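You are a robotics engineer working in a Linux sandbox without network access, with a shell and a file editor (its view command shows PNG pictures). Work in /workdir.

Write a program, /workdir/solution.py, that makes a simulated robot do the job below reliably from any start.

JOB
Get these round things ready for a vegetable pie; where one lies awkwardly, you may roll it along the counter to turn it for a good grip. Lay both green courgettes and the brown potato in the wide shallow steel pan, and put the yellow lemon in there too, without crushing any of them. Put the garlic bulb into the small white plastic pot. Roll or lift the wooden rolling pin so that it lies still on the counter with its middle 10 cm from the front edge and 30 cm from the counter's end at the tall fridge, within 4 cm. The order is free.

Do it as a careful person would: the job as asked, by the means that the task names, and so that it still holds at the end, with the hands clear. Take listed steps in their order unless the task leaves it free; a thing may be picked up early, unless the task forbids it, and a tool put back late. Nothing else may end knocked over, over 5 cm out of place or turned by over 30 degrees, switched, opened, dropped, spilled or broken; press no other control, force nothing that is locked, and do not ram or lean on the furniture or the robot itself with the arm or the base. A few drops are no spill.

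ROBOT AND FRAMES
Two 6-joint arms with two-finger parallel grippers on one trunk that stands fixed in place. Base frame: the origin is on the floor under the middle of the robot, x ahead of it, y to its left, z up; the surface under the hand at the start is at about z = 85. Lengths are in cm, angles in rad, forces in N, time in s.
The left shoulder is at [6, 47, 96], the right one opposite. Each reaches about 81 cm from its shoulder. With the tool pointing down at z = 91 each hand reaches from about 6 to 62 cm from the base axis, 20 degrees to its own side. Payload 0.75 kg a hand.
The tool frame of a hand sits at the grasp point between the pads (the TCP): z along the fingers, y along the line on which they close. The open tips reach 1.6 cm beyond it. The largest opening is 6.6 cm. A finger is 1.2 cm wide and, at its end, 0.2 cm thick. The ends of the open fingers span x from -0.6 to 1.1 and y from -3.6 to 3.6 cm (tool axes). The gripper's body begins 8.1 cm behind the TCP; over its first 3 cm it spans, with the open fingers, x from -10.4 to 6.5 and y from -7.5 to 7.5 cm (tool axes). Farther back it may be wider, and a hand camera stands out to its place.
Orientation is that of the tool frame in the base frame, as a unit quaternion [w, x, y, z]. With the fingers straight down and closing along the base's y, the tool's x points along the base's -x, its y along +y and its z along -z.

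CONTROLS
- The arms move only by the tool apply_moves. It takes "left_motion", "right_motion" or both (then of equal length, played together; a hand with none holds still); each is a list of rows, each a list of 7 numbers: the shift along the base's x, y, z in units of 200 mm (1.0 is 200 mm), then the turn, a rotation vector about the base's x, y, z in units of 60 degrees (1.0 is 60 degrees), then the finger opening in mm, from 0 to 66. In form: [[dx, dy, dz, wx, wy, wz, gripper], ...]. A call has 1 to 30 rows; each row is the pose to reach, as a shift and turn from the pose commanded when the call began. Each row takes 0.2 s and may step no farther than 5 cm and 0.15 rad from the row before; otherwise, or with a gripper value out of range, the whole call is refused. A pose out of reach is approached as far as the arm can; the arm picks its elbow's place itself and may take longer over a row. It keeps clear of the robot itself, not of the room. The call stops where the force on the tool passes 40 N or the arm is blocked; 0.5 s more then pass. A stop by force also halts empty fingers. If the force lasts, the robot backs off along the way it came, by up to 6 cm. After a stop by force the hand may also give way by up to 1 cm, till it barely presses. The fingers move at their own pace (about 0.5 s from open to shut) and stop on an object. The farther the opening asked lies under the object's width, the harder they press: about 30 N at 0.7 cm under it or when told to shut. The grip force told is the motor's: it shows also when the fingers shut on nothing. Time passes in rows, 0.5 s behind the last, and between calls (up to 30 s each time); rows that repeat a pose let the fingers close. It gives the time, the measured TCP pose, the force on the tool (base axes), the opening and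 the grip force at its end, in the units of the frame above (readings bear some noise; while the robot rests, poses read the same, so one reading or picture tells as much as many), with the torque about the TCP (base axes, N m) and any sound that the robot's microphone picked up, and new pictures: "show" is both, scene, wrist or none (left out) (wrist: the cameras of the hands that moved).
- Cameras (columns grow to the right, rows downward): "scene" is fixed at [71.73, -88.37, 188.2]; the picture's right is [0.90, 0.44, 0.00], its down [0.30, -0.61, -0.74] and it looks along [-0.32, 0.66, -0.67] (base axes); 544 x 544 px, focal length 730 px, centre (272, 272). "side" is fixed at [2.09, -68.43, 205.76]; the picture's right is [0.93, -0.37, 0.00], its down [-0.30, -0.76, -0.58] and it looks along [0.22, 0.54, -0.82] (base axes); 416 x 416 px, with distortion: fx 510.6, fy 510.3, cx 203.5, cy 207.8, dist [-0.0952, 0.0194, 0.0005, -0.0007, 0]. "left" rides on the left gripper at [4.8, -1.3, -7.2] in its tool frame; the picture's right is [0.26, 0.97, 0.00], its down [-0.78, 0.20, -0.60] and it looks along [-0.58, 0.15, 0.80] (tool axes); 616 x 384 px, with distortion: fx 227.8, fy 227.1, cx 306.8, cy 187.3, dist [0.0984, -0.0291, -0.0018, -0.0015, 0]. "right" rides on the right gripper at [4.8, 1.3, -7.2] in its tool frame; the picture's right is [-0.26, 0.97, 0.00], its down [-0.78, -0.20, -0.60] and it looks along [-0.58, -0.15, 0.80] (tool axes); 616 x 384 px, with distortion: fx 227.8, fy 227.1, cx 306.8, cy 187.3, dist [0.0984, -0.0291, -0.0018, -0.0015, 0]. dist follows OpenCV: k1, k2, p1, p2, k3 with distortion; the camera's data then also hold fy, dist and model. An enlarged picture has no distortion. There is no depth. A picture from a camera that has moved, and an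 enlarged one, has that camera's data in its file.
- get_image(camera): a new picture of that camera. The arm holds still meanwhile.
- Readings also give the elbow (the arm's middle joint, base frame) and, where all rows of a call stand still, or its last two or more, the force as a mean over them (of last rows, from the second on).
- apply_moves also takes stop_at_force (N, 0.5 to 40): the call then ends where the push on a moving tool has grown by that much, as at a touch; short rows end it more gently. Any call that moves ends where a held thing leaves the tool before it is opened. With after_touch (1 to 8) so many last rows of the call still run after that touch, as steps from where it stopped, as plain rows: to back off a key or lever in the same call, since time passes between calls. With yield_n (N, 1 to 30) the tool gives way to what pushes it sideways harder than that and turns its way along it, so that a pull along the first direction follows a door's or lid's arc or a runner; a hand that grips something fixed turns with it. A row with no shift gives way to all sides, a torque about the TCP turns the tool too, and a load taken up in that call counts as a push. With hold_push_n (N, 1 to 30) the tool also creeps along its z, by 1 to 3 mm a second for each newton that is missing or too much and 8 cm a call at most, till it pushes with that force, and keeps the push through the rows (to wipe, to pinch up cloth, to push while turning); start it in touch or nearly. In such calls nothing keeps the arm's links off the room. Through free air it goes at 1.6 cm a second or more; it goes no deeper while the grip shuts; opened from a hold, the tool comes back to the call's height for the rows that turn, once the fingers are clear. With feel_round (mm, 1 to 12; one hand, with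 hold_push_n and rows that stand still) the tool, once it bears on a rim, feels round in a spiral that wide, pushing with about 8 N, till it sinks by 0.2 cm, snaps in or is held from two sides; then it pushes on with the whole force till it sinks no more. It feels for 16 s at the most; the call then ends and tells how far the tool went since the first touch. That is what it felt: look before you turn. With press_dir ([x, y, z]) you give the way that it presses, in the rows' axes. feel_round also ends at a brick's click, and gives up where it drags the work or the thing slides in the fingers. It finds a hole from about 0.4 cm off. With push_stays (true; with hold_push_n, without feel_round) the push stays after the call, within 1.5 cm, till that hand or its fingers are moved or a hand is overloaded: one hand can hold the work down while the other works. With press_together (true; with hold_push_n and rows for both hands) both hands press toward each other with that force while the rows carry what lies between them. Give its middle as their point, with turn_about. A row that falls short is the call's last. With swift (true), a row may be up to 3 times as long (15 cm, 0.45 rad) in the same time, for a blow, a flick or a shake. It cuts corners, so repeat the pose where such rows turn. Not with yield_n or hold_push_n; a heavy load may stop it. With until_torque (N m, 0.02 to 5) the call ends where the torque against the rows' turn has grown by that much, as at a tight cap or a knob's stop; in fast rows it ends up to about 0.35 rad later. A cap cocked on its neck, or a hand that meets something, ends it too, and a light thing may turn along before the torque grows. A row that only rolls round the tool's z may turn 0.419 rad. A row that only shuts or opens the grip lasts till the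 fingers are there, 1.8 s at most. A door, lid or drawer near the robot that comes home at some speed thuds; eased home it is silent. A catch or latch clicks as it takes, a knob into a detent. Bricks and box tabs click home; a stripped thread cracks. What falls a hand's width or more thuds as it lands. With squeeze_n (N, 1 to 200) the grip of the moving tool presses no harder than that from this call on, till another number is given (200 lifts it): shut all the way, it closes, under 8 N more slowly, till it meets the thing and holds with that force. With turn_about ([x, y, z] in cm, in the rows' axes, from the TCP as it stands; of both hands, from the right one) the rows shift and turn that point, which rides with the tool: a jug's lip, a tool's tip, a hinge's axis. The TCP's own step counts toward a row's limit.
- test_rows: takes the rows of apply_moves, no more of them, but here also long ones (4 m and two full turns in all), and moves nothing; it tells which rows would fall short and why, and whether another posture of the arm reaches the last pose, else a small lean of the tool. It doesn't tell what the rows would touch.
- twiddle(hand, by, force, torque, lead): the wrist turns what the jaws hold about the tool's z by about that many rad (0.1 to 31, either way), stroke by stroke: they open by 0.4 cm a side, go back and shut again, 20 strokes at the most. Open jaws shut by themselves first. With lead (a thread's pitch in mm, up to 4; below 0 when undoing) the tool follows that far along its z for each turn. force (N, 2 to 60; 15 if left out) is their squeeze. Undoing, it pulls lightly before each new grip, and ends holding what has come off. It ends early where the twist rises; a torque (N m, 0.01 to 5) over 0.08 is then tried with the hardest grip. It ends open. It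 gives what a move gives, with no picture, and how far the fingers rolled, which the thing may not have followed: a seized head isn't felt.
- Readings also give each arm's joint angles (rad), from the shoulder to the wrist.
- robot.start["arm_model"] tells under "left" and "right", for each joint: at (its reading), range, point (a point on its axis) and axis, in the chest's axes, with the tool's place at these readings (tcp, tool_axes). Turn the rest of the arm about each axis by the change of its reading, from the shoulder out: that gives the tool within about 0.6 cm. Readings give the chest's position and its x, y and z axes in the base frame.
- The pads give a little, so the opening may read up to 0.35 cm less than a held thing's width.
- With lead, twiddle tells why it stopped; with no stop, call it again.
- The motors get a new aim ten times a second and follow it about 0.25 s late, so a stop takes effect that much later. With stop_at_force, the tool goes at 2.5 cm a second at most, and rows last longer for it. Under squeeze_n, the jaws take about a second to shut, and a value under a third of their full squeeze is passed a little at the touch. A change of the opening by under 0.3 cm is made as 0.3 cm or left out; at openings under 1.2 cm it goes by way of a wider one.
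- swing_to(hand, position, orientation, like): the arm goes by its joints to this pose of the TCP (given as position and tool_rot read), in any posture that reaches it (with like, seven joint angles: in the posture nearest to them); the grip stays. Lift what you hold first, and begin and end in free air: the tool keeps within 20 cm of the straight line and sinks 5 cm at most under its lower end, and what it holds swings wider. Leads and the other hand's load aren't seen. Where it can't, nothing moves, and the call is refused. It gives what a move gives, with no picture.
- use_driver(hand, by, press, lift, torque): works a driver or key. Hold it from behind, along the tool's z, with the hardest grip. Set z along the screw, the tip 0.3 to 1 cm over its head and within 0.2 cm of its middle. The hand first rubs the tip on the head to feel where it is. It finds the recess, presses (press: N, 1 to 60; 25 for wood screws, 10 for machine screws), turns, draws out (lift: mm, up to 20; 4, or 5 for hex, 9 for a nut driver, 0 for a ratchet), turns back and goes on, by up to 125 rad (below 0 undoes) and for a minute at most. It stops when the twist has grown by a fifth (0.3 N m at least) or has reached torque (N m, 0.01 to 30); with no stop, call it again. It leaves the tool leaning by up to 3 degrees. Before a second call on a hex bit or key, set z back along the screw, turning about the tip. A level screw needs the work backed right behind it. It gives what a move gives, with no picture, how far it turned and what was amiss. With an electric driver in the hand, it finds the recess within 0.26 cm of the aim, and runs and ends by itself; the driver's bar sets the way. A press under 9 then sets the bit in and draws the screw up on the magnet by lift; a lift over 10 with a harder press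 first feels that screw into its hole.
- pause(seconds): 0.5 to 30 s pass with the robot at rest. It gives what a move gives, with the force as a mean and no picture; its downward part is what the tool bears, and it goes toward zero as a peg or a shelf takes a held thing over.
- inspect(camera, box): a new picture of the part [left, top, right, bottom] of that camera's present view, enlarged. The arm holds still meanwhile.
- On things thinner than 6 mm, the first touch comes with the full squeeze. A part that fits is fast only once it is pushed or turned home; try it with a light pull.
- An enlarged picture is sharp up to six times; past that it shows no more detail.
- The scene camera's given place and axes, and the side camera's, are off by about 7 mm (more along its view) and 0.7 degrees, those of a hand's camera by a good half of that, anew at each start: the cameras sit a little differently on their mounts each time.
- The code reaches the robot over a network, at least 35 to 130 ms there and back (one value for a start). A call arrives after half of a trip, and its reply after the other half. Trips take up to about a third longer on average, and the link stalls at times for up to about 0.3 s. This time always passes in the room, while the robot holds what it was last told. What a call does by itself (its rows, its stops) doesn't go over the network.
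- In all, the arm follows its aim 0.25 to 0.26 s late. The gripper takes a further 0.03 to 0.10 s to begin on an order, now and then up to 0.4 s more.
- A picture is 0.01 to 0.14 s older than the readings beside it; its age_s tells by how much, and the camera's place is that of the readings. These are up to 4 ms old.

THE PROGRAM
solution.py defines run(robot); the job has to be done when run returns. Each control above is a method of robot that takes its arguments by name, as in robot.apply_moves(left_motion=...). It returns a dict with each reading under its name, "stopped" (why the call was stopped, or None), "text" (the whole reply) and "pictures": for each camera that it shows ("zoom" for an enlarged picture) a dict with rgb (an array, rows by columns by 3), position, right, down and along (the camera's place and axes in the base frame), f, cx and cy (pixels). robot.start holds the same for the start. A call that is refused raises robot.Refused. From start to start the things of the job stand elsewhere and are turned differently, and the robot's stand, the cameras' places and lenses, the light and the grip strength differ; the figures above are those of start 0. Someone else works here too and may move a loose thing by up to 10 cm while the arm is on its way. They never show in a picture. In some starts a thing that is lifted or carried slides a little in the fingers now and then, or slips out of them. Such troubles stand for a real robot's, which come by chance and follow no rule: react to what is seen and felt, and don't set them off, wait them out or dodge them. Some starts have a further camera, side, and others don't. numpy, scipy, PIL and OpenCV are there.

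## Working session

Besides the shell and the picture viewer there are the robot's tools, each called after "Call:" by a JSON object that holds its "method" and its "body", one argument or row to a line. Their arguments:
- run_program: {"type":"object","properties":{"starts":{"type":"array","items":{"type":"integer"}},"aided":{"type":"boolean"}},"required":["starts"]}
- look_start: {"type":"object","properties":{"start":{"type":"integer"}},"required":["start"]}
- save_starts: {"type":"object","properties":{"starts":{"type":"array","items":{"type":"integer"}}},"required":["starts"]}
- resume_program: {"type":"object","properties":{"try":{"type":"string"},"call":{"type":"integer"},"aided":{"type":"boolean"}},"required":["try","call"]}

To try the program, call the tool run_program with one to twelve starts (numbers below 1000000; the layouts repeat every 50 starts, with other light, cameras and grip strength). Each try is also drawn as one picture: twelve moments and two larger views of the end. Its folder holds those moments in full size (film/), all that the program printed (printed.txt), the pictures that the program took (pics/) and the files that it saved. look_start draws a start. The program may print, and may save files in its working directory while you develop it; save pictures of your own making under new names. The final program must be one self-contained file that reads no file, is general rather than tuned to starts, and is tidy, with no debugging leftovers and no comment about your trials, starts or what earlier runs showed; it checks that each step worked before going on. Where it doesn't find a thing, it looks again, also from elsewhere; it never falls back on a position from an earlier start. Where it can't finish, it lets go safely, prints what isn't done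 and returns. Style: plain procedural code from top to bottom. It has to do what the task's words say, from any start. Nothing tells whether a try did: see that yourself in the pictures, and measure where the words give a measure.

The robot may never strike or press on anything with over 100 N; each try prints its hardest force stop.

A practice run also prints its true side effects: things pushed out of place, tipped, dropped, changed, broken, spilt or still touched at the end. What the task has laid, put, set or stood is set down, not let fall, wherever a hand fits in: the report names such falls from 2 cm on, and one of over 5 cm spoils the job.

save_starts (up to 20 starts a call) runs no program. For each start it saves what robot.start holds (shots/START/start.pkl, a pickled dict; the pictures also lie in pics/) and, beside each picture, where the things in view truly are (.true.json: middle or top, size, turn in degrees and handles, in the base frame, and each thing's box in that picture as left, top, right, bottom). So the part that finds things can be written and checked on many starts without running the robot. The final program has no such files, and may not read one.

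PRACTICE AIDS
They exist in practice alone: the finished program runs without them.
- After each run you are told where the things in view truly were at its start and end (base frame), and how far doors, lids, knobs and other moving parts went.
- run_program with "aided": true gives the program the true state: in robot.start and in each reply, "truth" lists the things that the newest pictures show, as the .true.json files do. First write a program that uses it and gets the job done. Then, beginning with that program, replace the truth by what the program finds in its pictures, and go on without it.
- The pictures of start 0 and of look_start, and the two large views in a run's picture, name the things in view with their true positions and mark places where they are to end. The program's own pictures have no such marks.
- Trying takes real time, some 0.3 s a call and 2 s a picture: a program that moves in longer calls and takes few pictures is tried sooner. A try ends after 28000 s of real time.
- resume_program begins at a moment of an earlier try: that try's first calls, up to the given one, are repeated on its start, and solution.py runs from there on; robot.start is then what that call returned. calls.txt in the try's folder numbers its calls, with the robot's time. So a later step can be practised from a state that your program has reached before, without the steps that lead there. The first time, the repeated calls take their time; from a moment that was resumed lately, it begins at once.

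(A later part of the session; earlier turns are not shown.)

```bash
cd /workdir; cat dev/p_3_plan.py
```

```text
# ---------------------------------------------------------------- planning

def pose_rotation(poses):
    return Rotation.from_euler("ZXY", poses[..., 3:]) * DOWN


def azimuth(hand, places):
    return np.arctan2(places[..., 1] - SHOULDERS[hand][1], places[..., 0] - SHOULDERS[hand][0])


def stretch(hand, positions, pointing):
    """Distance from the shoulder to the wrist, and the wrist's bend."""
    wrist = positions - WRIST * pointing - SHOULDERS[hand]
    far = np.linalg.norm(wrist, axis=-1)
    slope = (np.arcsin(wrist[..., 2] / far) - np.arccos(np.minimum(far / ARM, 1)))[..., None]
    forearm = np.cos(slope) * unit(wrist * [1, 1, 0]) + np.sin(slope) * UP
    return far, np.arccos(np.clip((forearm * pointing).sum(-1), -1, 1))


def strain(far, bend):
    """Cost of having the wrist so far from the shoulder and so bent."""
    cost = 2.5 * np.exp(np.minimum(far - REACH, 0) / 1.1) + np.maximum(23 - far, 0) / 2 + 10 * np.maximum(0.6 - bend, 0)
    return np.where((far < REACH) & (bend < WRIST_BEND), cost, NEVER)


def others_than(name, things):
    return [(KIND_OF[other], spot) for other, spot in things.items() if other != name]


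def hand_points(opening):
    """Points on the outside of the fingers and of the gripper's body, in tool axes."""
    points = []
    for side in (-1, 1):
        for height in (0, 1.2, 2.4, 3.6, 4.8, 6.4):
            taper = min(height, 4.8)
            points += [(x, side * (opening / 2 + 0.15 + 0.47 * taper), TIP - height)
                       for x in (-0.3 - 0.19 * taper, 0.8 + 0.21 * taper)]
        points += [(2.6, side * (opening / 2 + 2.4), -3.9), (2.2, side * 7.5, -8.1), (-2.2, side * 7.5, -8.1), (3, side * 3.5, -8.1), (6.3, side * 2, -7.8),
                   (4.6, side * 2, -6.6), (-10.4, side * 3, -8.1), (-6, side * 3, -8.1)]
    return np.array(points)


def girth(kind, along):
    """Radius of a thing at a distance from its middle."""
    return np.where(np.abs(along) > 14, 1.2, KINDS[kind]["radius"])


def beads(kind, spots):
    """Middles and radii of balls that fill a thing at each of the spots."""
    core = KINDS[kind]["half"] - KINDS[kind]["radius"] + 1.4 * (kind == "rolling pin")
    along = np.linspace(-core, core, 1 + int(np.ceil(core / 1.4)) + (core > 0))
    return spots[..., None, :3] + along[:, None] * heading(spots[..., None, 3]), girth(kind, 1.15 * along)


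def clearance(kind, spot, points, inside=False):
    """How far points stay from a thing and from all that is under it; inside: from the pan's walls."""
    if kind in ("pan", "pot"):
        rise, rounding = points[..., 2] - spot[2] - 0.3, 0
        if kind == "pot":
            level = np.linalg.norm(points[..., :2] - spot[:2], axis=-1) - POT_RADIUS - 0.1
        else:
            level = np.where(inside, 0.2 * np.minimum(rise, 0) - pan_distance(spot, points),
                             pan_distance(spot, points, 0) - 0.3) - 0.55
    else:
        x, y, rise = np.moveaxis(points - spot[..., :3], -1, 0)
        cos, sin = np.cos(spot[..., 3]), np.sin(spot[..., 3])
        along = x * cos + y * sin
        rounding = girth(kind, along)
        level = np.hypot(np.maximum(np.abs(along) + rounding - KINDS[kind]["half"], 0), y * cos - x * sin)
    return np.hypot(np.maximum(level, 0), np.maximum(rise, 0)) + np.minimum(np.maximum(level, rise), 0) - rounding


def tightness(gap):
    """Cost of passing something by this gap."""
    return 3 * np.exp(-np.maximum(gap, -1) / 0.5) + 10 * np.maximum(-1 - gap, 0)


def crowding(points, radii, others):
    """Cost of rows of balls, each row being one piece that comes down among the other things."""
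    cost = np.zeros(len(points))
    for kind, spot in others:
        inside = kind == "pan" and pan_distance(spot, points[:, :1]) < 0
        gap = (clearance(kind, spot, points, inside) - radii).min(1)
        cost += tightness(gap + LEEWAY * (kind in VEGETABLES))
    return cost


def holding_poses(kind, spots, angles, opening, offset=None):
    """Poses with the given angles that hold a thing at the spots, and how far each is raised to spare the tips.

    offset is the place of the thing's middle in tool axes."""
    axes = pose_rotation(np.c_[np.zeros_like(angles), angles]).as_matrix()
    if offset is None:
        offset = [0.25, 0, KINDS[kind]["grip"] - KINDS[kind]["height"]]
    positions = spots[:, :3] - axes @ offset
    lowest = positions[:, 2] + (axes[:, 2] @ hand_points(opening).T).min(1)
    raised = np.maximum(spots[:, 2] - KINDS[kind]["height"] + 0.5 - lowest, 0)
    return np.c_[positions + raised[:, None] * UP, angles], axes, raised


def holds(kind, spots, hand, others):
    """For each spot and each of PITCHES, the cost and the pose of the hand's best hold on a thing there."""
    opening = 2 * KINDS[kind]["radius"] + 1
    tilts = grid(PITCHES, ROLLS, [0, np.pi])
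    each, tilt = np.repeat(spots, len(tilts), 0), np.tile(tilts, (len(spots), 1))
    angles = np.c_[each[:, 3] + tilt[:, 2], tilt[:, 1], tilt[:, 0]]
    poses, axes, raised = holding_poses(kind, each, angles, opening)
    twist = np.abs(wrap(poses[:, 3] - azimuth(hand, poses)))
    cost = (strain(*stretch(hand, poses[:, :3], axes[:, :, 2])) + 2 * raised ** 2
            + 3 * poses[:, 5] ** 2 + 8 * poses[:, 4] ** 2 + 3 * np.maximum(twist - 1.6, 0) ** 2)
    usable = (twist < 2.3) & (cost < NEVER)
    points = poses[usable, None, :3] + hand_points(opening) @ axes[usable].transpose(0, 2, 1)
    cost[usable] += crowding(points, 0, others)
    cost = np.where(usable, cost, NEVER).reshape(len(spots), len(PITCHES), -1)
    best = cost.argmin(2)[..., None, None]
    return cost.min(2), np.take_along_axis(poses.reshape(*cost.shape, 6), best, 2)[:, :, 0]


def picks(kind, spot, hand, others):
    """For each of PITCHES, the cost and the pose of the hand's best grasp on a thing where it lies."""
    turns = np.arange(0, np.pi, np.pi / 12) if kind == "garlic" else np.zeros(1)
    cost, poses = holds(kind, spot + turns[:, None] * [0, 0, 0, 1], hand, others)
    return cost.min(0), poses[cost.argmin(0), np.arange(len(PITCHES))]


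def repitching(kind):
    """Cost of taking a thing up at one pitch and setting it down at another."""
    lever = KINDS[kind]["half"] - KINDS[kind]["radius"] + 0.8
    return (lever * (PITCHES[:, None] - PITCHES)) ** 2


def routes(kind, spot, ends, end_costs, others):
    """The cost of bringing a thing to each of the ends in one go, with the hand and its two poses for it."""
    found = []
    for hand in HANDS:
        pick_costs, pick_poses = picks(kind, spot, hand, others)
        costs, poses = end_costs[hand]
        total = (pick_costs[:, None] + repitching(kind) + costs[:, None]).reshape(len(ends), -1)
        first, second = np.divmod(total.argmin(1), len(PITCHES))
        found.append((total.min(1), pick_poses[first], poses[np.arange(len(ends)), second]))
    side = (found[1][0] < found[0][0]).astype(int)
    return (side, *(np.array(column)[side, np.arange(len(ends))] for column in zip(*found)))


def placings(kind, spots, others, extra=0):
    """For each hand, the costs and poses of setting a thing down at the spots."""
    room = crowding(*beads(kind, spots), others) + extra
    table = {}
    for hand in HANDS:
        costs, poses = np.full((len(spots), len(PITCHES)), NEVER), np.zeros((len(spots), len(PITCHES), 6))
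        tried = (room < 25) & (np.linalg.norm(spots[:, :2] - SHOULDERS[hand][:2], axis=1) < 73)
        if tried.any():
            costs[tried], poses[tried] = holds(kind, spots[tried], hand, others)
        table[hand] = (costs + room[:, None], poses)
    return table


def pan_spots(kind, pan, step):
    """Spots all over the floor of the pan."""
    x, y, yaw = grid(np.arange(-11, 11.1, step), np.arange(-8, 8.1, step),
                     np.arange(0, np.pi, np.pi / (12 if kind == "courgette" else 6))).T
    places = pan[:3] + x[:, None] * heading(pan[3]) + y[:, None] * heading(pan[3] + np.pi / 2)
    spots = np.c_[places[:, :2], resting_height(kind, places, pan), pan[3] + yaw]
    return spots[crowding(*beads(kind, spots), [("pan", pan)]) < 3]


def share_pan(things):
    """A spot in the pan for each vegetable, so that all have room; those in it stay unless they block it."""
    pan = things["pan"]
    tables, options = {}, []
    for name in FOR_PAN:
        kind, spot = KIND_OF[name], things[name]
        if kind not in tables:
            spots = pan_spots(kind, pan, 1.0 if kind == "courgette" else 1.33)
            tables[kind] = spots, placings(kind, spots, [("pan", pan)])
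        spots, table = tables[kind]
        _, cost, _, poses = routes(kind, spot, spots, table, [("pan", pan)])
        for costs, held in table.values():
            relayed = costs.min(1) + RELAY + 3 < cost
            cost[relayed] = costs.min(1)[relayed] + RELAY + 3
            poses[relayed] = held[relayed, costs.argmin(1)[relayed]]
        kept = np.argsort(cost + np.random.default_rng(0).uniform(0, 4, len(cost)))[:400]
        tips = hand_points(2 * KINDS[kind]["radius"] + 1).reshape(2, -1, 3)[:, [2, 3, 6, 7]].reshape(-1, 3)
        fingers = poses[kept, None, :3] + tips @ pose_rotation(poses[kept]).as_matrix().transpose(0, 2, 1)
        spots, cost = spots[kept], cost[kept]
        if pan_distance(pan, spot) < 0:
            spots, cost = np.vstack([spot, spots]), np.r_[0, cost + 2 * RELAY]
            fingers = np.vstack([fingers[:1] + 50 * UP, fingers])
        options.append((kind, spots, cost, fingers))
    clash = {}
    for i, (kind, spots, _, fingers) in enumerate(options):
        middles, radii = beads(kind, spots)
        points = np.hstack([middles, fingers]).astype(np.float32)
        radii = np.r_[radii, np.zeros(fingers.shape[1])].astype(np.float32)
        for j, (other, places, _, _) in enumerate(options):
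            if i != j:
                gaps = clearance(other, places[:, None, None].astype(np.float32), points) - radii
                clash[i, j] = tightness(gaps.min(2) + LEEWAY)
                if pan_distance(pan, things[FOR_PAN[i]]) < 0 and pan_distance(pan, things[FOR_PAN[j]]) < 0:
                    clash[i, j][0, 0] = 0
    clash = {(i, j): np.maximum(clash[i, j], clash[j, i].T) for i, j in clash}
    order = range(len(options))
    choice = [np.random.default_rng(i).integers(len(options[i][2]), size=800) for i in order]
    for i in 4 * list(order):
        choice[i] = (options[i][2] + sum(clash[i, j][choice[j]] for j in order if j != i)).argmin(1)
    total = sum(options[i][2][choice[i]] + sum(clash[i, j][choice[j], choice[i]] for j in range(i)) for i in order)
    return {name: options[i][1][choice[i][total.argmin()]] for i, name in enumerate(FOR_PAN)}


def pose_in_pot(pot, angles, opening):
    """Poses with the fingertips as deep in the pot as leaves them room to let go."""
    dip = np.clip(6.9 - opening, 1.4, 2.6)
    tips = pose_rotation(np.r_["-1", np.zeros_like(angles), angles]).apply([0.25, 0, TIP - dip])
    return np.r_["-1", pot[:3] - tips, angles]


def pot_placings(pot):
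    """For each hand, the costs and poses that put the fingertips just inside the pot."""
    table = {}
    for hand in HANDS:
        pitches = np.linspace(-0.7, 0, 15)
        angles = np.c_[np.full(len(pitches), azimuth(hand, pot)), 0 * pitches, pitches]
        poses = pose_in_pot(pot, angles, 2 * KINDS["garlic"]["radius"])
        costs = strain(*stretch(hand, poses[:, :3], pose_rotation(poses).apply(UP))) + 5 * pitches ** 2
        nearest = np.abs(PITCHES - pitches[costs.argmin()]).argmin()
        table[hand] = (np.where(np.arange(len(PITCHES)) == nearest, costs.min(), NEVER)[None],
                       np.tile(poses[costs.argmin()], (1, len(PITCHES), 1)))
    return table


def pin_goal(corner):
    return corner[:3] + 10 * heading(corner[3]) - 30 * heading(corner[3] + np.pi / 2)


def is_done(name, things, corner):
    spot = things[name]
    if name == "rolling pin":
        return np.linalg.norm(spot[:2] - pin_goal(corner)[:2]) < 2.5
    if name == "garlic":
        return np.linalg.norm(spot[:2] - things["pot"][:2]) < 3.5
    return pan_distance(things["pan"], spot) < 0


def counter_spots(kind, corner, pan):
    """Spots on the front part of the counter where a thing may be put down for a while."""
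    x, y, yaw = grid(corner[0] + np.arange(6, 32, 2), np.arange(-24, 25, 2), np.arange(0, np.pi, np.pi / 12)).T
    spots = np.c_[x, y, np.full(len(x), TOP + KINDS[kind]["height"]), yaw]
    middles = beads(kind, spots)[0]
    overhang = 7 * (kind == "rolling pin")
    return spots[(middles[..., 0].min(1) > corner[0] + 5 - overhang) & (middles[..., 0].max(1) < corner[0] + 36)
                 & (middles[..., 1].max(1) < corner[1] - 6) & (pan_distance(pan, spots) > 0)]


def end_placings(name, things, corner, shares):
    """The spots where a thing may end, and for each hand the costs and poses of setting it down there."""
    kind, others = KIND_OF[name], others_than(name, things)
    if name == "garlic":
        return things["pot"][None], pot_placings(things["pot"])
    if name in FOR_PAN:
        return shares[name][None], placings(kind, shares[name][None], others)
    x, y, turn = grid(np.arange(-1.5, 1.6, 0.5), [-1, 0, 1], np.arange(-0.6, 0.61, 0.1)).T
    ends = np.c_[pin_goal(corner)[:2] + np.c_[x, y], 0 * x + TOP + KINDS[kind]["height"], corner[3] + np.pi / 2 + turn]
    return ends, placings(kind, ends, others, 0.6 * (x ** 2 + y ** 2) + 4 * turn ** 2)


def transfer(name, spots, table, things, waiting, failures):
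    """The cheapest way to take a thing to one of the spots in one go, leaving room round the waiting things."""
    kind = KIND_OF[name]
    table = {hand: (costs + 2 * failures[name, hand], poses) for hand, (costs, poses) in table.items()}
    sides, costs, grasps, releases = routes(kind, things[name], spots, table, others_than(name, things))
    middles, radii = beads(kind, spots)
    for other in waiting:
        if other != name and name != "garlic":
            gap = (clearance(KIND_OF[other], things[other], middles) - radii).min(1)
            costs = costs + 1.5 * np.maximum(4 - gap, 0) * (pan_distance(things["pan"], spots) > 0)
    best = costs.argmin()
    return dict(name=name, cost=costs[best], hand=HANDS[sides[best]], grasp=grasps[best], release=releases[best],
                spot=spots[best])


def best_transfer(names, things, corner, shares, waiting, failures):
    """The cheapest step that takes one of the named things to its place, or to where a hand can take it on."""
    steps = [transfer(name, *end_placings(name, things, corner, shares), things, waiting, failures) for name in names]
    for name in names if min(step["cost"] for step in steps) > EASY else ():
        kind = KIND_OF[name]
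        spots = counter_spots(kind, corner, things["pan"])
        if name in FOR_PAN:
            spots = np.vstack([spots, pan_spots(kind, things["pan"], 2)])
        table = placings(kind, spots, others_than(name, things))
        settled = {other: spot for other, spot in things.items() if other not in waiting}
        final = end_placings(name, settled, corner, shares)[1]
        onward = np.min([(table[hand][0][:, :, None] + repitching(kind) + final[hand][0].min(0)).min((1, 2))
                         for hand in HANDS], 0)
        table = {hand: (costs + onward[:, None] + RELAY, poses) for hand, (costs, poses) in table.items()}
        steps.append(transfer(name, spots, table, things, waiting, failures))
    return min(steps, key=lambda step: step["cost"])


def next_transfer(things, corner, failures):
    """The best next step. The rolling pin comes last, unless it is in the way."""
    shares = {} if all(is_done(name, things, corner) for name in FOR_PAN) else share_pan(things)
    waiting = [name for name in FOR_PAN + ("garlic",) if not is_done(name, things, corner)
               or not np.array_equal(shares.get(name, things[name]), things[name])]
    if not waiting:
        return best_transfer(["rolling pin"], things, corner, shares, waiting, failures)
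    step = best_transfer(waiting, things, corner, shares, waiting, failures)
    if step["cost"] > EASY:
        without_pin = {name: spot for name, spot in things.items() if name != "rolling pin"}
        if best_transfer(waiting, without_pin, corner, shares, waiting, failures)["cost"] < step["cost"] - 2:
            aside = best_transfer(["rolling pin"], things, corner, shares, waiting, failures)
            if aside["cost"] < step["cost"] + 3 and np.linalg.norm(aside["spot"][:2] - things["rolling pin"][:2]) > 2:
                return aside
    return step
```

```bash
cd /workdir; cat dev/p_4_move.py dev/p_5_look.py dev/p_6_act.py
```

```text
# ---------------------------------------------------------------- moving the arms

def hand_pose(job, hand):
    return np.r_[job.reading[hand + "_position"], (tool_rotation(job.reading, hand) * DOWN.inv()).as_euler("ZXY")]


def wrist_of(hand, pose):
    """From the shoulder to the wrist."""
    return pose[:3] + pose_rotation(pose).apply([0, 0, -WRIST]) - SHOULDERS[hand]


def within(hand, pose, reach):
    """The pose, drawn in level toward the shoulder till the wrist is no farther from it than reach."""
    wrist = wrist_of(hand, pose)
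    excess = np.linalg.norm(wrist[:2]) - np.sqrt(max(reach ** 2 - wrist[2] ** 2, 0))
    return np.r_[pose[:2] - unit(wrist[:2]) * max(excess, 0), pose[2:]]


def reachable(hand, pose):
    """The pose, drawn in toward the shoulder till the arm can take it."""
    for reach in np.arange(ARM - 0.2, 45, -0.1):
        nearer = within(hand, pose, reach)
        if stretch(hand, nearer[:3], pose_rotation(nearer).apply(UP))[1] < WRIST_BEND:
            break
    return nearer


def lifted(hand, pose, rise):
    """The pose straight above, or on an arc about the shoulder where the arm is nearly straight."""
    reach = max(np.linalg.norm(wrist_of(hand, pose)), EASY_REACH - 0.5) + 0.08 * rise
    return within(hand, pose + [0, 0, rise, 0, 0, 0], min(reach, ARM - 0.7))


def backed_off(hand, pose, distance):
    back = np.r_[pose[:3] + pose_rotation(pose).apply([0, 0, -distance]), pose[3:]]
    return within(hand, back, max(np.linalg.norm(wrist_of(hand, pose)), EASY_REACH))


def arm_angles(hand, pose):
    """The upper arm's rise and the elbow's bend."""
    wrist = wrist_of(hand, pose)
    bend = 2 * np.arccos(min(np.linalg.norm(wrist) / ARM, 1))
    return np.arcsin(unit(wrist)[2]) + bend / 2, bend


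def wrist_at(bearing, rise, bend):
    """From the shoulder to the wrist, at these angles of the arm."""
    slope = np.asarray(rise - bend / 2)[..., None]
    return ARM * np.cos(bend / 2)[..., None] * (np.cos(slope) * heading(bearing) + np.sin(slope) * UP)


def arch(hand, pose):
    """Two poses by which to get out to a pose at which the arm is nearly straight, or none if it is not.

    Going straight out or in there, the friction of shoulder and elbow adds up to a reading that stops the arm;
    over this arch the two joints turn against each other."""
    wrist = wrist_of(hand, pose)
    if np.linalg.norm(wrist) < EASY_REACH + 0.3:
        return []
    foot = within(hand, pose, EASY_REACH)
    top = wrist_at(np.arctan2(wrist[1], wrist[0]), arm_angles(hand, foot)[0] + 0.025, arm_angles(hand, pose)[1] - 0.05)
    return [foot, np.r_[pose[:3] + top - wrist, pose[3:]]]


def swing(hand, start, end, step):
    """Poses a row apart, after start up to end, that turn each joint one way only and start and stop softly."""
    joints = []
    for pose in (start, end):
        bearing = azimuth(hand, wrist_of(hand, pose) + SHOULDERS[hand])
        joints.append(np.r_[bearing, arm_angles(hand, pose), wrap(pose[3] - bearing), pose[4:]])
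    for count in range(2, 200):
        speeds = np.minimum(np.minimum(np.arange(1, count + 1), np.arange(count, 0, -1)), 3)
        rows = joints[0] + (joints[1] - joints[0]) * np.r_[0, np.cumsum(speeds)][:, None] / speeds.sum()
        poses = np.c_[SHOULDERS[hand] + wrist_at(*rows.T[:3]), rows[:, 0] + rows[:, 3], rows[:, 4:]]
        turns = pose_rotation(poses)
        poses[:, :3] += turns.apply([0, 0, WRIST])
        if (np.linalg.norm(np.diff(poses[:, :3], axis=0), axis=1).max() < step
                and (turns[1:] * turns[:-1].inv()).magnitude().max() < min(0.05 * step, 0.14)):
            break
    return poses[1:]


def play(job, hand, waypoints, step, show="none"):
    """Commands a hand through the waypoints. False if it was stopped or did not get there."""
    waypoints = [reachable(hand, pose) for pose in waypoints]
    poses = np.array([reachable(hand, pose) for start, end in zip([job.aim[hand]] + waypoints, waypoints)
                      for pose in swing(hand, start, end, step)])
    for first in range(0, len(poses), 22):
        part, aim = poses[first:first + 22], job.aim[hand]
        turns = (pose_rotation(part) * pose_rotation(aim).inv()).as_rotvec()
        rows = np.c_[(part[:, :3] - aim[:3]) / 20, turns / np.radians(60), np.full(len(part), 10 * job.opening[hand])]
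        job.reading = job.robot.apply_moves(**{hand + "_motion": rows.tolist()},
                                            show=show if first + 22 >= len(poses) else "none")
        reached = hand_pose(job, hand)
        if job.reading["stopped"] or "out of reach" in job.reading["text"]:
            job.aim[hand] = reached
            return False
        job.aim[hand] = part[-1]
    return True


def travel(job, hand, pose, step=4.0, show="none"):
    """Moves a hand through free air to a pose, with further tries if it is stopped."""
    for slower in (1, 0.6, 0.4):
        if play(job, hand, arch(hand, job.aim[hand])[::-1] + arch(hand, pose) + [pose], slower * step, show):
            return True
        if job.opening[hand] == 0 and job.reading[hand + "_opening"] < 2:
            break
    return False


def creep(job, hand, pose, step=1.0, show="none"):
    """Moves a hand a short way to a pose, making up for how far it now lies off its command."""
    miss = pose - hand_pose(job, hand)
    return play(job, hand, [job.aim[hand] + np.r_[miss[:3], wrap(miss[3:])]], step, show)


def rise_to(job, hand, height, show="none"):
    """Takes a hand up to a height, unless it is there already."""
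    for _ in range(3):
        aim = job.aim[hand]
        if aim[2] > height - 0.5 or play(job, hand, [lifted(hand, aim, height - aim[2])], 1.5, show):
            return True
    return False


def set_fingers(job, hand, opening, **options):
    job.opening[hand] = float(np.clip(opening, 0, WIDEST))
    rows = [[0] * 6 + [10 * job.opening[hand]]] * 3
    job.reading = job.robot.apply_moves(**{hand + "_motion": rows}, show="none", **options)


def park(job, hand):
    """Takes an empty hand up and back to where it hides nothing from the scene camera."""
    side = np.sign(SHOULDERS[hand][1])
    rise_to(job, hand, CLEAR)
    job.opening[hand] = WIDEST
    travel(job, hand, np.array([7, 26 * side, 112, -side * np.pi / 2, 0, 0]))
    job.aim[hand] = hand_pose(job, hand)


# ---------------------------------------------------------------- looking

def zoom(job, middle, half):
    """An enlarged scene picture of what lies within half of a point."""
    scene = job.robot.start["pictures"]["scene"]
    size = np.array(scene["rgb"].shape[1::-1])
    reach = min(half * scene["f"] / ((middle - scene["position"]) @ scene["along"]), size.min() / 2 - 1)
    centre = np.clip(project(scene, middle), reach, size - reach)
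    box = np.r_[centre - reach, centre + reach].astype(int).tolist()
    return job.robot.inspect(camera="scene", box=box)["pictures"]["zoom"]


def calibrate(job):
    """Finds how the cameras sit on their mounts, from where they show the fingertips."""
    eye, sightings = job.robot.start["pictures"]["scene"]["position"], []
    for hand in HANDS:
        side, readings, seen = np.sign(SHOULDERS[hand][1]), [job.robot.start], 0
        for x, y in ((44, 22), (36, 8), (34, 28), (50, 32)):
            place = np.array([x, side * y, CLEAR + 2])
            bearing = azimuth(hand, place)
            yaw = bearing + np.clip(wrap(np.arctan2(place[1] - eye[1], x - eye[0]) - bearing), -1.9, 1.9)
            if seen == 2 or not travel(job, hand, np.r_[place, yaw, 0, 0], show="wrist"):
                continue
            readings.append(job.reading)
            first = zoom(job, place, 11)
            set_fingers(job, hand, 0)
            shut, second = job.reading, zoom(job, place, 11)
            set_fingers(job, hand, WIDEST)
            pixel = fingertip_pixel(hand, readings[-1], shut, first, second)
            if pixel is not None:
                sightings.append((second, fingertips(shut, hand), pixel))
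                seen += 1
        job.mount[hand] = mount_error(readings, hand)
        park(job, hand)
    job.scene_error = scene_error(sightings)


def scene_views(job, tiles=()):
    pictures = [job.robot.get_image(camera="scene")["pictures"]["scene"]]
    pictures += [zoom(job, np.array([x, y, TOP + 2]), 27) for x, y in tiles]
    return [make_view(adjusted(picture, *job.scene_error)) for picture in pictures]


def hand_view(job, hand):
    """The view of a hand's camera in the last reply, or a new one."""
    picture = job.reading["pictures"].get(hand) or job.robot.get_image(camera=hand)["pictures"][hand]
    picture = adjusted(picture, tool_rotation(job.reading, hand).apply(job.mount[hand]))
    return make_view(picture, painted(picture, finger_shape(job.reading, hand, 7, 0.12)))


# ---------------------------------------------------------------- taking and setting down

def is_holding(job, hand, kind):
    return job.opening[hand] == 0 and job.reading[hand + "_opening"] > 2 * KINDS[kind]["radius"] - 1.5


def pose_on(kind, spot, like, opening, offset=None):
    """The pose that holds a thing at the spot, with the tilt of a planned pose."""
    angles = like[3:] + [0 if kind == "garlic" else wrap(spot[3] - like[3], np.pi), 0, 0]
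    return holding_poses(kind, spot[None], angles[None], opening, offset)[0][0]


def take(job, name, hand, grasp):
    """Comes down on a thing, checking by the hand's camera where it is, and grips it. True if it is held."""
    kind, others = KIND_OF[name], others_than(name, job.things)
    for opening in np.linspace(WIDEST, min(2 * KINDS[kind]["radius"] + 1, WIDEST), 4):
        if crowding(grasp[:3] + pose_rotation(grasp).apply(hand_points(opening))[None], 0, others)[0] < 0.5:
            break
    if not (travel(job, hand, backed_off(hand, grasp, 13), show="wrist") and look_closely(job, name, hand)):
        return False
    job.opening[hand] = opening
    grasp = pose_on(kind, job.things[name], grasp, opening)
    if not (creep(job, hand, backed_off(hand, grasp, 4.5), 2, "wrist") and look_closely(job, name, hand)):
        return False
    grasp = pose_on(kind, job.things[name], grasp, opening)
    for distance in (3, 1.2, 0):
        if not creep(job, hand, backed_off(hand, grasp, distance)):
            return False
    set_fingers(job, hand, 0, squeeze_n=KINDS[kind]["squeeze"])
    return is_holding(job, hand, kind)


def carrying_height(job, name, hand, end, offset):
    """The least of a few heights at which the hand and what it holds pass over all else on the way to end."""
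    start = hand_pose(job, hand)
    for height in (TOP + 8, TOP + 11, CLEAR, CLEAR + 2):
        poses = swing(hand, lifted(hand, start, height - start[2]), lifted(hand, end, height - end[2]), 2)
        axes = pose_rotation(poses).as_matrix()
        middles, radii = beads(KIND_OF[name], np.c_[poses[:, :3] + axes @ offset, poses[:, 3]])
        fingers = poses[:, None, :3] + hand_points(6) @ axes.transpose(0, 2, 1)
        points, radii = np.hstack([middles, fingers]), np.r_[radii, np.zeros(fingers.shape[1])]
        if all((clearance(kind, spot, points) - radii).min() > 4 for kind, spot in others_than(name, job.things)):
            break
    return height


def carry(job, name, hand, end, offset, facing=False):
    """Lifts the held thing and brings it over a pose, or facing it. False if it is lost or the arm is stopped."""
    kind, height = KIND_OF[name], carrying_height(job, name, hand, end, offset)
    above = backed_off(hand, end, (height - end[2]) / np.cos(end[5])) if facing else lifted(hand, end, height - end[2])
    return (rise_to(job, hand, height + 1) and is_holding(job, hand, kind)
            and travel(job, hand, above, 2.5, "wrist") and is_holding(job, hand, kind))


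def lower(job, hand, pose):
    """Comes down to a pose in short steps till it is there or meets something. True if it got nearly there."""
    lagged = False
    for rise in (7, 4.5, 2.7, 1.2, 0):
        if hand_pose(job, hand)[2] > pose[2] + rise + 0.2:
            stopped = not creep(job, hand, lifted(hand, pose, rise))
            lags = stopped or hand_pose(job, hand)[2] > pose[2] + rise + 0.9
            if lags and lagged:
                break
            lagged = lags
    return hand_pose(job, hand)[2] < pose[2] + 2


def let_go(job, hand, gap):
    set_fingers(job, hand, job.reading[hand + "_opening"] + gap)
    rise_to(job, hand, hand_pose(job, hand)[2] + 8, "wrist")


def do_transfer(job, name, hand, grasp, release, spot, **_):
    """Takes a thing to a spot; where that fails with the thing in hand, it is put back. True if it got there."""
    kind = KIND_OF[name]
    if not take(job, name, hand, grasp):
        set_fingers(job, hand, job.opening[hand] or 2 * KINDS[kind]["radius"] + 1)
        return False
    grasp = hand_pose(job, hand)
    offset = pose_rotation(grasp).inv().apply(job.things[name][:3] - grasp[:3]) * [1, 0, 1]
    into_pot = np.array_equal(spot, job.things["pot"])
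    if not into_pot:
        release = pose_on(kind, spot, release, job.reading[hand + "_opening"] + 1, offset)
    if carry(job, name, hand, release, offset, into_pot) and check_place(job) and lower(job, hand, release) and is_holding(job, hand, kind):
        let_go(job, hand, 0.5 if into_pot else 1.0)
        job.things[name] = spot.copy()
        return True
    if is_holding(job, hand, kind):
        if not carry(job, name, hand, grasp, offset):
            grasp = np.r_[hand_pose(job, hand)[:2], grasp[2], hand_pose(job, hand)[3:]]
        lower(job, hand, grasp)
        let_go(job, hand, 1.0)
    return False
```

```bash
cd /workdir; cat dev/tail_truth.py dev/data.py dev/t_scene.py dev/t_hand.py dev/build.sh
```

```text
import pickle, time
class Spy:
    def __init__(s,r): s.want=None; s.r=r; s.log=[]; s.tag=''; s.start=r.start; s.Refused=r.Refused; s.T={}; s.keep('start',r.start,{})
    def keep(s,n,r,k):
        r=dict(r); r['tag']=s.tag; r['call']=n; r['args']=k; r['want']=getattr(s,'want',None)
        r['pictures']={c:dict(v,rgb=cv2.imencode('.jpg',v['rgb'],[cv2.IMWRITE_JPEG_QUALITY,98,cv2.IMWRITE_JPEG_SAMPLING_FACTOR,cv2.IMWRITE_JPEG_SAMPLING_FACTOR_444])[1]) for c,v in r.get('pictures',{}).items()}; s.log.append(r)
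    def __getattr__(s,n):
        def f(**k):
            r=getattr(s.r,n)(**k); s.keep(n,r,k)
            if r.get('stopped'): print('STOP',len(s.log)-1,s.tag,r['stopped'][:50])
            if 'out of reach' in r.get('text',''): print('SHORT',len(s.log)-1,end=' ')
            return r
        return f
def _wanting(f):
    def g(job,hand,pose,*a,**k):
        job.robot.want=(hand,np.array(pose,float)); r=f(job,hand,pose,*a,**k); job.robot.want=None; return r
    return g
creep,travel=_wanting(creep),_wanting(travel)
NAMES={'wide steel pan':'pan','deli pot':'pot','unpeeled potato':'potato'}
def absorb(job,T):
    C=[t for t in T if t['name']=='courgette']
    if len(C)==2 and 'second courgette' in job.things:
        d=lambda a,b:sum(np.linalg.norm(job.things[m][:2]-t['centre'][:2]) for m,t in zip(FOR_PAN,(a,b)))
        if d(*C)>d(*C[::-1]): C=C[::-1]
    if len(C)==2: T=[t for t in T if t['name']!='courgette']+[dict(t,name=m) for m,t in zip(FOR_PAN,C)]
    for t in T:
        n=NAMES.get(t['name'],t['name'])
        if n=='courgette':
            if 'first courgette' not in job.things: n='first courgette'
            elif 'second courgette' not in job.things: n='second courgette'
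            else: n=min(FOR_PAN[:2],key=lambda m:np.linalg.norm(job.things[m][:2]-t['centre'][:2]))
        if n in KIND_OF: job.things[n]=np.r_[t['centre'][:2],t['centre'][2] if n in MOVABLE else 85+KINDS[n]['height'],np.radians(t['yaw'])]
        if n=='cooled counter top': job.corner=np.array([t['top'][0]-41,t['top'][1]+95,85,0.])
def check_place(job):
    job.robot.log[-1]['look']='above'; job.robot.get_image(camera='scene'); job.robot.log[-1]['look']='above scene'; return True
def look_closely(job,name,hand):
    job.robot.log[-1]['look']='close'
    absorb(job,job.reading['truth']); return True
def run(robot):
    from types import SimpleNamespace
    robot=Spy(robot); job=SimpleNamespace(robot=robot,reading=robot.start,opening=dict(left=6.6,right=6.6),things={}); job.aim={h:hand_pose(job,h) for h in HANDS}
    try:
        for h in HANDS[::-1]: park(job,h)
        job.mount={}; robot.tag='cal'; calibrate(job); robot.log[0]['cal']=(job.scene_error,job.mount)
        robot.tag='search'; F=Counter()
        for h,sd in(('left',1),('right',-1)):
            for x,y in((40,42),(42,20)): travel(job,h,np.array([x,sd*y,104,azimuth(h,np.array([x,sd*y])),0,-.1]),show='wrist')
            park(job,h)
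        for k in range(12):
            robot.tag='survey'; scene_views(job,((44,36),(48,0),(42,-34))); absorb(job,robot.log[-4]['truth']); robot.log[-4]['look']='survey'
            if all(is_done(n,job.things,job.corner) for n in MOVABLE): break
            st=next_transfer(job.things,job.corner,F); robot.tag=st['name']; robot.log[-1]['step']=st; robot.log[-1]['things']=dict(job.things)
            ok=do_transfer(job,**st); F[st['name'],st['hand']]+=not ok; print(f"{st['name'][:3]}:{st['hand'][0]}"+('' if ok else f' FAIL@{len(robot.log)}'),end=' ')
            robot.tag='park'; park(job,st['hand'])
        robot.tag='verify'
        for h,sd in(('left',1),('right',-1)):
            P=job.things['pan'][:2]+[-5,4*sd]; travel(job,h,within(h,np.r_[P,103,azimuth(h,P),0,-.35],56),show='wrist'); park(job,h)
    finally: pickle.dump(robot.log,open('log.pkl','wb'))
import sys,time,os; sys.path.insert(0,'/workdir/dev')
from common import *
import sol as S
from types import SimpleNamespace as NS
np.set_printoptions(precision=2,suppress=True,linewidth=200)
N={'wide steel pan':'pan','deli pot':'pot','unpeeled potato':'potato'}
def spots(T):
    "kind -> list of true spots"
    o={}
    for t in T:
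        k=N.get(t['name'],t['name'])
        if k in S.KINDS: o.setdefault(k,[]).append(np.r_[t['centre'][:2],t['centre'][2] if k not in('pan','pot') else 85+S.KINDS[k]['height'],np.radians(t['yaw'])])
    return o
def miss(kind,spot,O):
    "error (dx,dy,dyaw deg) to the nearest true spot"
    if spot is None or kind not in O: return np.full(3,99.)
    t=min(O[kind],key=lambda t:np.hypot(*(spot[:2]-t[:2]))); return np.r_[spot[:2]-t[:2],0 if kind in('pot','garlic') else np.degrees(S.wrap(spot[3]-t[3],np.pi))]
def dec(p): return p if p['rgb'].ndim==3 else dict(p,rgb=cv2.imdecode(p['rgb'],1))
def raw(run): return pickle.load(open(f'/workdir/runs/{run}/log.pkl','rb'))
R10=[f'010_start{i}' for i in(53,54,55,57,60,61,63,66,67,68)]
R03=[f'003_start{i}' for i in range(1,11)]
def surveys(run,which=(0,)):
    "yields (label, adjusted pictures, true spots, corner)"
    L=raw(run)
    if run[:3]=='003':
        cal=pickle.load(open('/workdir/dev/cal.pkl','rb'))[int(run[9:])]; T=tagged(L,'scene')[0]['truth']
        if 0 in which: yield run[9:],[S.adjusted(dec(list(tagged(L,t)[0]['pictures'].values())[0]),*cal[0]) for t in('scene','zl','zm','zr')],spots(T),corner(T)
        return
    sv=[i for i,r in enumerate(L) if r.get('look')=='survey']; c=corner(L[0]['truth'])
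    for w in which:
        i=sv[w]; yield f'{run[9:]}/{w}',[S.adjusted(dec(list(r['pictures'].values())[0]),*L[0]['cal'][0]) for r in L[i:i+4]],spots(L[i]['truth']),c
def crop(v,kind,spot,size=120,margin=1.9):
    u=S.project(v,spot[:3]); w=max(S.KINDS[kind]['half']*(margin if S.KINDS[kind]['half']<5 else 1.3),5)*v['f']/np.linalg.norm(spot[:3]-v['position']); k=size/2/w
    im=cv2.warpAffine(v['rgb'][...,::-1],np.array([[k,0,size/2-k*(u[0]-.5)],[0,k,size/2-k*(u[1]-.5)]]),(size,size),flags=cv2.INTER_CUBIC)
    for q in S.project(v,S.outline(kind,spot,v['position'],30)[0]): cv2.circle(im,tuple(np.clip(np.round((q-u)*k+size/2),-999,999).astype(int)),1,(255,255,0),-1)
    return im
def pmap(f,X):
    import multiprocessing as mp
    cv2.setNumThreads(1)
    with mp.Pool(2) as p: return p.map(f,X,1)
def hview(L,i):
    r=L[i]; h=[h for h in S.HANDS if h in r['pictures']][0]; r=dict(r,pictures={h:dec(r['pictures'][h])})
    return h,S.hand_view(NS(reading=r,mount=L[0]['cal'][1]),h)
def truth_at(L,i):
    "true spots by kind, from the newest truth that has them"
    O={}
    for j in range(i,-1,-1):
        if L[j].get('truth') and (j==i or L[j].get('look')=='survey' or j==0):
            for k,v in spots(L[j]['truth']).items():
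                if k not in O: O[k]=v
                elif k=='courgette' and len(O[k])<2 and len(v)==2: O[k]=O[k]+[max(v,key=lambda s:np.linalg.norm(s[:2]-O[k][0][:2]))]
            if j<i: break
    return O

def stats(nm,I):
    if not I: return
    hsv=np.array([cv2.cvtColor(cv2.cvtColor(np.float32([[i['lab']]]),cv2.COLOR_Lab2RGB),cv2.COLOR_RGB2HSV)[0,0] for i in I]); pc=lambda x:np.percentile(x,[0,20,50,80,100])
    print('   ',nm,len(I),'H',pc((hsv[:,0]+90)%360-90).round(),'S',pc(hsv[:,1]),'V/g',pc(hsv[:,2]/[i['grey'] for i in I]),'sd',pc([i['sd'] for i in I]).round(1),'swell',pc([i['swell'] for i in I]))
def judge(kind,lab,R,O,truth,v0,t0):
    "R: (score,spot,info,view)"
    R=sorted(R,key=lambda r:-r[0]); far=lambda r,t:np.hypot(*(r[1]-t)[:2]) if kind not in S.LONG else np.hypot((r[1]-t)[:3]@S.heading(t[3])*.6,(r[1]-t)[:3]@S.heading(t[3]+np.pi/2))
    good=[r for r in R if far(r,truth)<2.5]; bad=[r for r in R if all(far(r,t)>3 for t in O[kind])]
    g=good[0] if good else None; b=bad[0] if bad else None
    e=miss(kind,g[1],O) if g else np.zeros(3)
    if kind in S.LONG: e[:2]=e[:2]@S.heading(truth[3])[:2],e[:2]@S.heading(truth[3]+np.pi/2)[:2]
    return (kind,lab,g[0] if g else 0,e,b[0] if b else 0,crop(g[3],kind,g[1]) if g else crop(v0,kind,truth),crop(b[3],kind,b[1]) if b else np.zeros((120,120,3),np.uint8),time.time()-t0,g and g[2],b and b[2])
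def report(R,kinds,verbose=True,n=12):
    ims=[];labs=[]
    for kind in kinds:
        Q=[r for r in R if r[0]==kind]; E=np.array([r[3] for r in Q])
        print(kind,len(Q),'true',np.percentile([r[2] for r in Q],[0,10,50,100]),'false',np.percentile([r[4] for r in Q],[50,90,100]),'wrong',[r[1] for r in Q if r[4]>=r[2]][:8],'rms',np.sqrt((E**2).mean(0)),'max',np.abs(E).max(0),f'{np.mean([r[7] for r in Q]):.1f}s')
        if verbose and kind not in S.VESSELS: stats('true',[r[8] for r in Q if r[8]]); stats('false',[r[9] for r in Q if r[9] and r[4]>.3])
        A=sorted(Q,key=lambda r:r[2])[:n*2//3]; B=sorted(Q,key=lambda r:-r[4])[:n-len(A)]
        ims+=[r[5] for r in A]+[r[6] for r in B]; labs+=[f'{r[1]} {r[2]:.2f}' for r in A]+[f'x{r[1]} {r[4]:.2f}' for r in B]
    mont(ims,'/workdir/dev/a.jpg',n,labs)
from data import *
kinds=sys.argv[1].split(','); which=eval(sys.argv[2]) if len(sys.argv)>2 else (0,)
ORDER=['pan','rolling pin','courgette','lemon','pot','potato','garlic']
def one(run):
    out=[]
    for lab,P,O,c in surveys(run,which):
        V=[S.make_view(p) for p in P[:int(os.environ.get('NV',1))]]; box=(c[0]+2,c[0]+58,-60,c[1])
        if np.linalg.norm(O['pot'][0][:2]-O['pan'][0][:2])>60 or O['pot'][0][0]<20: continue
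        for kind in kinds:
            if kind not in O or kind=='garlic' and np.hypot(*(O[kind][0]-O['pot'][0])[:2])<3: continue
            t0=time.time(); known=[(k,s) for k in ORDER[1:ORDER.index(kind)] for s in O.get(k,[])]
            R=[(*f,v) for v in V for f in S.sightings(v,kind,box if kind!='pan' else np.add(box,(10,0,0,-12)),O['pan'][0] if kind!='pan' else None,known)]
            out+=[judge(kind,lab,R,O,t,V[0],t0) for t in O[kind]]
    return out
report(sum(pmap(one,R10+R03),[]),kinds,os.environ.get('V'))
from data import *
kinds=sys.argv[1].split(','); mode=sys.argv[2]
def one(run):
    out=[]; L=raw(run); st=None; n=0
    for i,r in enumerate(L):
        if 'step' in r: st=r['step']; th=r['things']; n=0
        if not st or r['tag']!=st['name'] or not any(h in r['pictures'] for h in S.HANDS): continue
        kind=S.KIND_OF[st['name']]; look=r.get('look','after'); n+=look=='close'
        if {'close':f'close{n}'}.get(look,look)!=mode: continue
        if kind=='garlic' and mode=='above': kind='pot'
        if kind not in kinds: continue
        h,v=hview(L,i); O=truth_at(L,i); t=min(O[kind],key=lambda s:np.linalg.norm(s[:2]-r[h+'_position'][:2])); t0=time.time()
        if t[2]>89 and kind!='pot' or np.linalg.norm(t[:2]-r[h+'_position'][:2])>14: continue
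        known=[(k,s) for k,ss in O.items() for s in ss if s is not t and not(k=='pot' and mode=='after' and kind=='garlic')]
        g=t+np.random.default_rng(i).normal(0,1,4)*[.6,.6,0,.05 if kind in S.LONG else .3]
        R=[(*f,v) for f in S.sightings(v,kind,np.repeat(t[:2],2)+[-12,12,-12,12],O['pan'][0],known,[g])]
        out.append(judge(kind,f'{run[9:]}/{i}',R,O,t,v,t0))
    return out
report(sum(pmap(one,R10),[]),kinds,os.environ.get('V'))
#!/bin/bash
# usage: build.sh [tail]  -> solution.py (with optional dev tail) and dev/sol.py (importable)
cd /workdir; cat dev/p_*.py > dev/sol.py; cat dev/sol.py $1 > solution.py
```

```bash
cd /workdir; export OMP_NUM_THREADS=1; dev/build.sh dev/tail_truth.py; cd dev; time V=1 python t_scene.py "pan,rolling pin,courgette,lemon,pot,potato,garlic" 2>&1 | head -40
```

```text
pan 20 true [0.58 0.62 0.68 0.85] false [0.49 0.55 0.56] wrong [] rms [0.18 0.43 0.67] max [0.37 0.94 1.59] 2.6s
rolling pin 20 true [0.45 0.5  0.66 0.95] false [0.36 0.46 0.52] wrong [] rms [0.36 0.23 0.67] max [0.83 0.5  1.81] 1.7s
    true 20 H [29. 30. 31. 32. 32.] S [0.3  0.33 0.38 0.4  0.43] V/g [1.19 1.27 1.38 1.47 1.6 ] sd [12.  13.3 14.1 15.3 16.5] swell [-0.08  0.02  0.06  0.2   0.37]
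    false 16 H [30. 30. 31. 31. 35.] S [0.27 0.32 0.34 0.36 0.39] V/g [1.12 1.27 1.31 1.43 1.5 ] sd [12.9 14.  15.  16.4 18.9] swell [-0.08 -0.    0.07  0.22  0.88]
courgette 40 true [0.43 0.68 0.84 0.97] false [0.12 0.41 0.47] wrong [] rms [0.28 0.32 1.7 ] max [0.75 0.71 4.24] 0.7s
    true 40 H [ 84.  94.  98. 101. 120.] S [0.16 0.3  0.34 0.4  0.44] V/g [0.69 0.92 0.98 1.08 1.21] sd [ 6.4  7.8  9.1 10.2 12. ] swell [-0.27 -0.07 -0.01  0.05  0.14]
    false 14 H [ 92.  93.  98. 100. 102.] S [0.23 0.26 0.33 0.34 0.36] V/g [0.8  0.91 0.96 1.   1.04] sd [6.3 6.5 7.9 9.2 9.8] swell [-0.08 -0.07 -0.02  0.24  0.26]
lemon 20 true [0.85 0.87 0.89 0.94] false [0.03 0.1  0.14] wrong [] rms [0.24 0.43 9.43] max [ 0.5   0.88 18.43] 0.2s
    true 20 H [49. 51. 53. 55. 57.] S [0.56 0.58 0.6  0.65 0.69] V/g [1.66 1.87 2.01 2.08 2.17] sd [ 8.1  8.9 10.4 11.1 13.1] swell [-0.25 -0.14 -0.09 -0.02  0.06]
pot 20 true [0.7  0.72 0.75 0.83] false [0.42 0.49 0.54] wrong [] rms [0.25 0.71 0.  ] max [0.53 1.51 0.  ] 1.2s
potato 20 true [0.41 0.61 0.74 0.9 ] false [0.77 0.86 0.89] wrong ['54/0', '66/0', '68/0', '2', '4', '6', '7', '8'] rms [ 0.5   0.51 19.89] max [ 1.07  1.13 62.08] 0.3s
    true 20 H [29. 32. 33. 34. 36.] S [0.2  0.32 0.36 0.38 0.45] V/g [1.05 1.23 1.33 1.4  1.47] sd [ 4.9  6.9  8.3 10.9 14. ] swell [-0.45 -0.11 -0.05  0.07  0.48]
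    false 19 H [27. 34. 36. 37. 39.] S [0.18 0.4  0.41 0.42 0.43] V/g [1.46 1.68 1.77 1.84 1.96] sd [ 3.8  7.7  8.9  9.7 11. ] swell [-0.02  0.11  0.22  0.32  0.43]
garlic 20 true [0.   0.68 0.85 0.94] false [0.57 0.65 0.71] wrong ['55/0', '5'] rms [0.42 0.77 0.  ] max [0.86 2.1  0.  ] 0.7s
    true 19 H [-46.  -5.  19.  31. 208.] S [0.01 0.02 0.04 0.06 0.11] V/g [1.56 1.7  1.8  1.88 1.94] sd [ 5.3  7.4  8.8 11.2 13. ] swell [-0.26 -0.15 -0.08 -0.05  0.02]
    false 20 H [-62. 182. 207. 234. 258.] S [0.   0.01 0.02 0.06 0.16] V/g [1.12 1.99 2.21 2.36 2.55] sd [ 0.2  1.1  6.3  9.1 16.2] swell [-0.52 -0.08  0.03  0.38  0.79]
real	1m21.969s
user	2m23.650s
sys	0m9.503s
```

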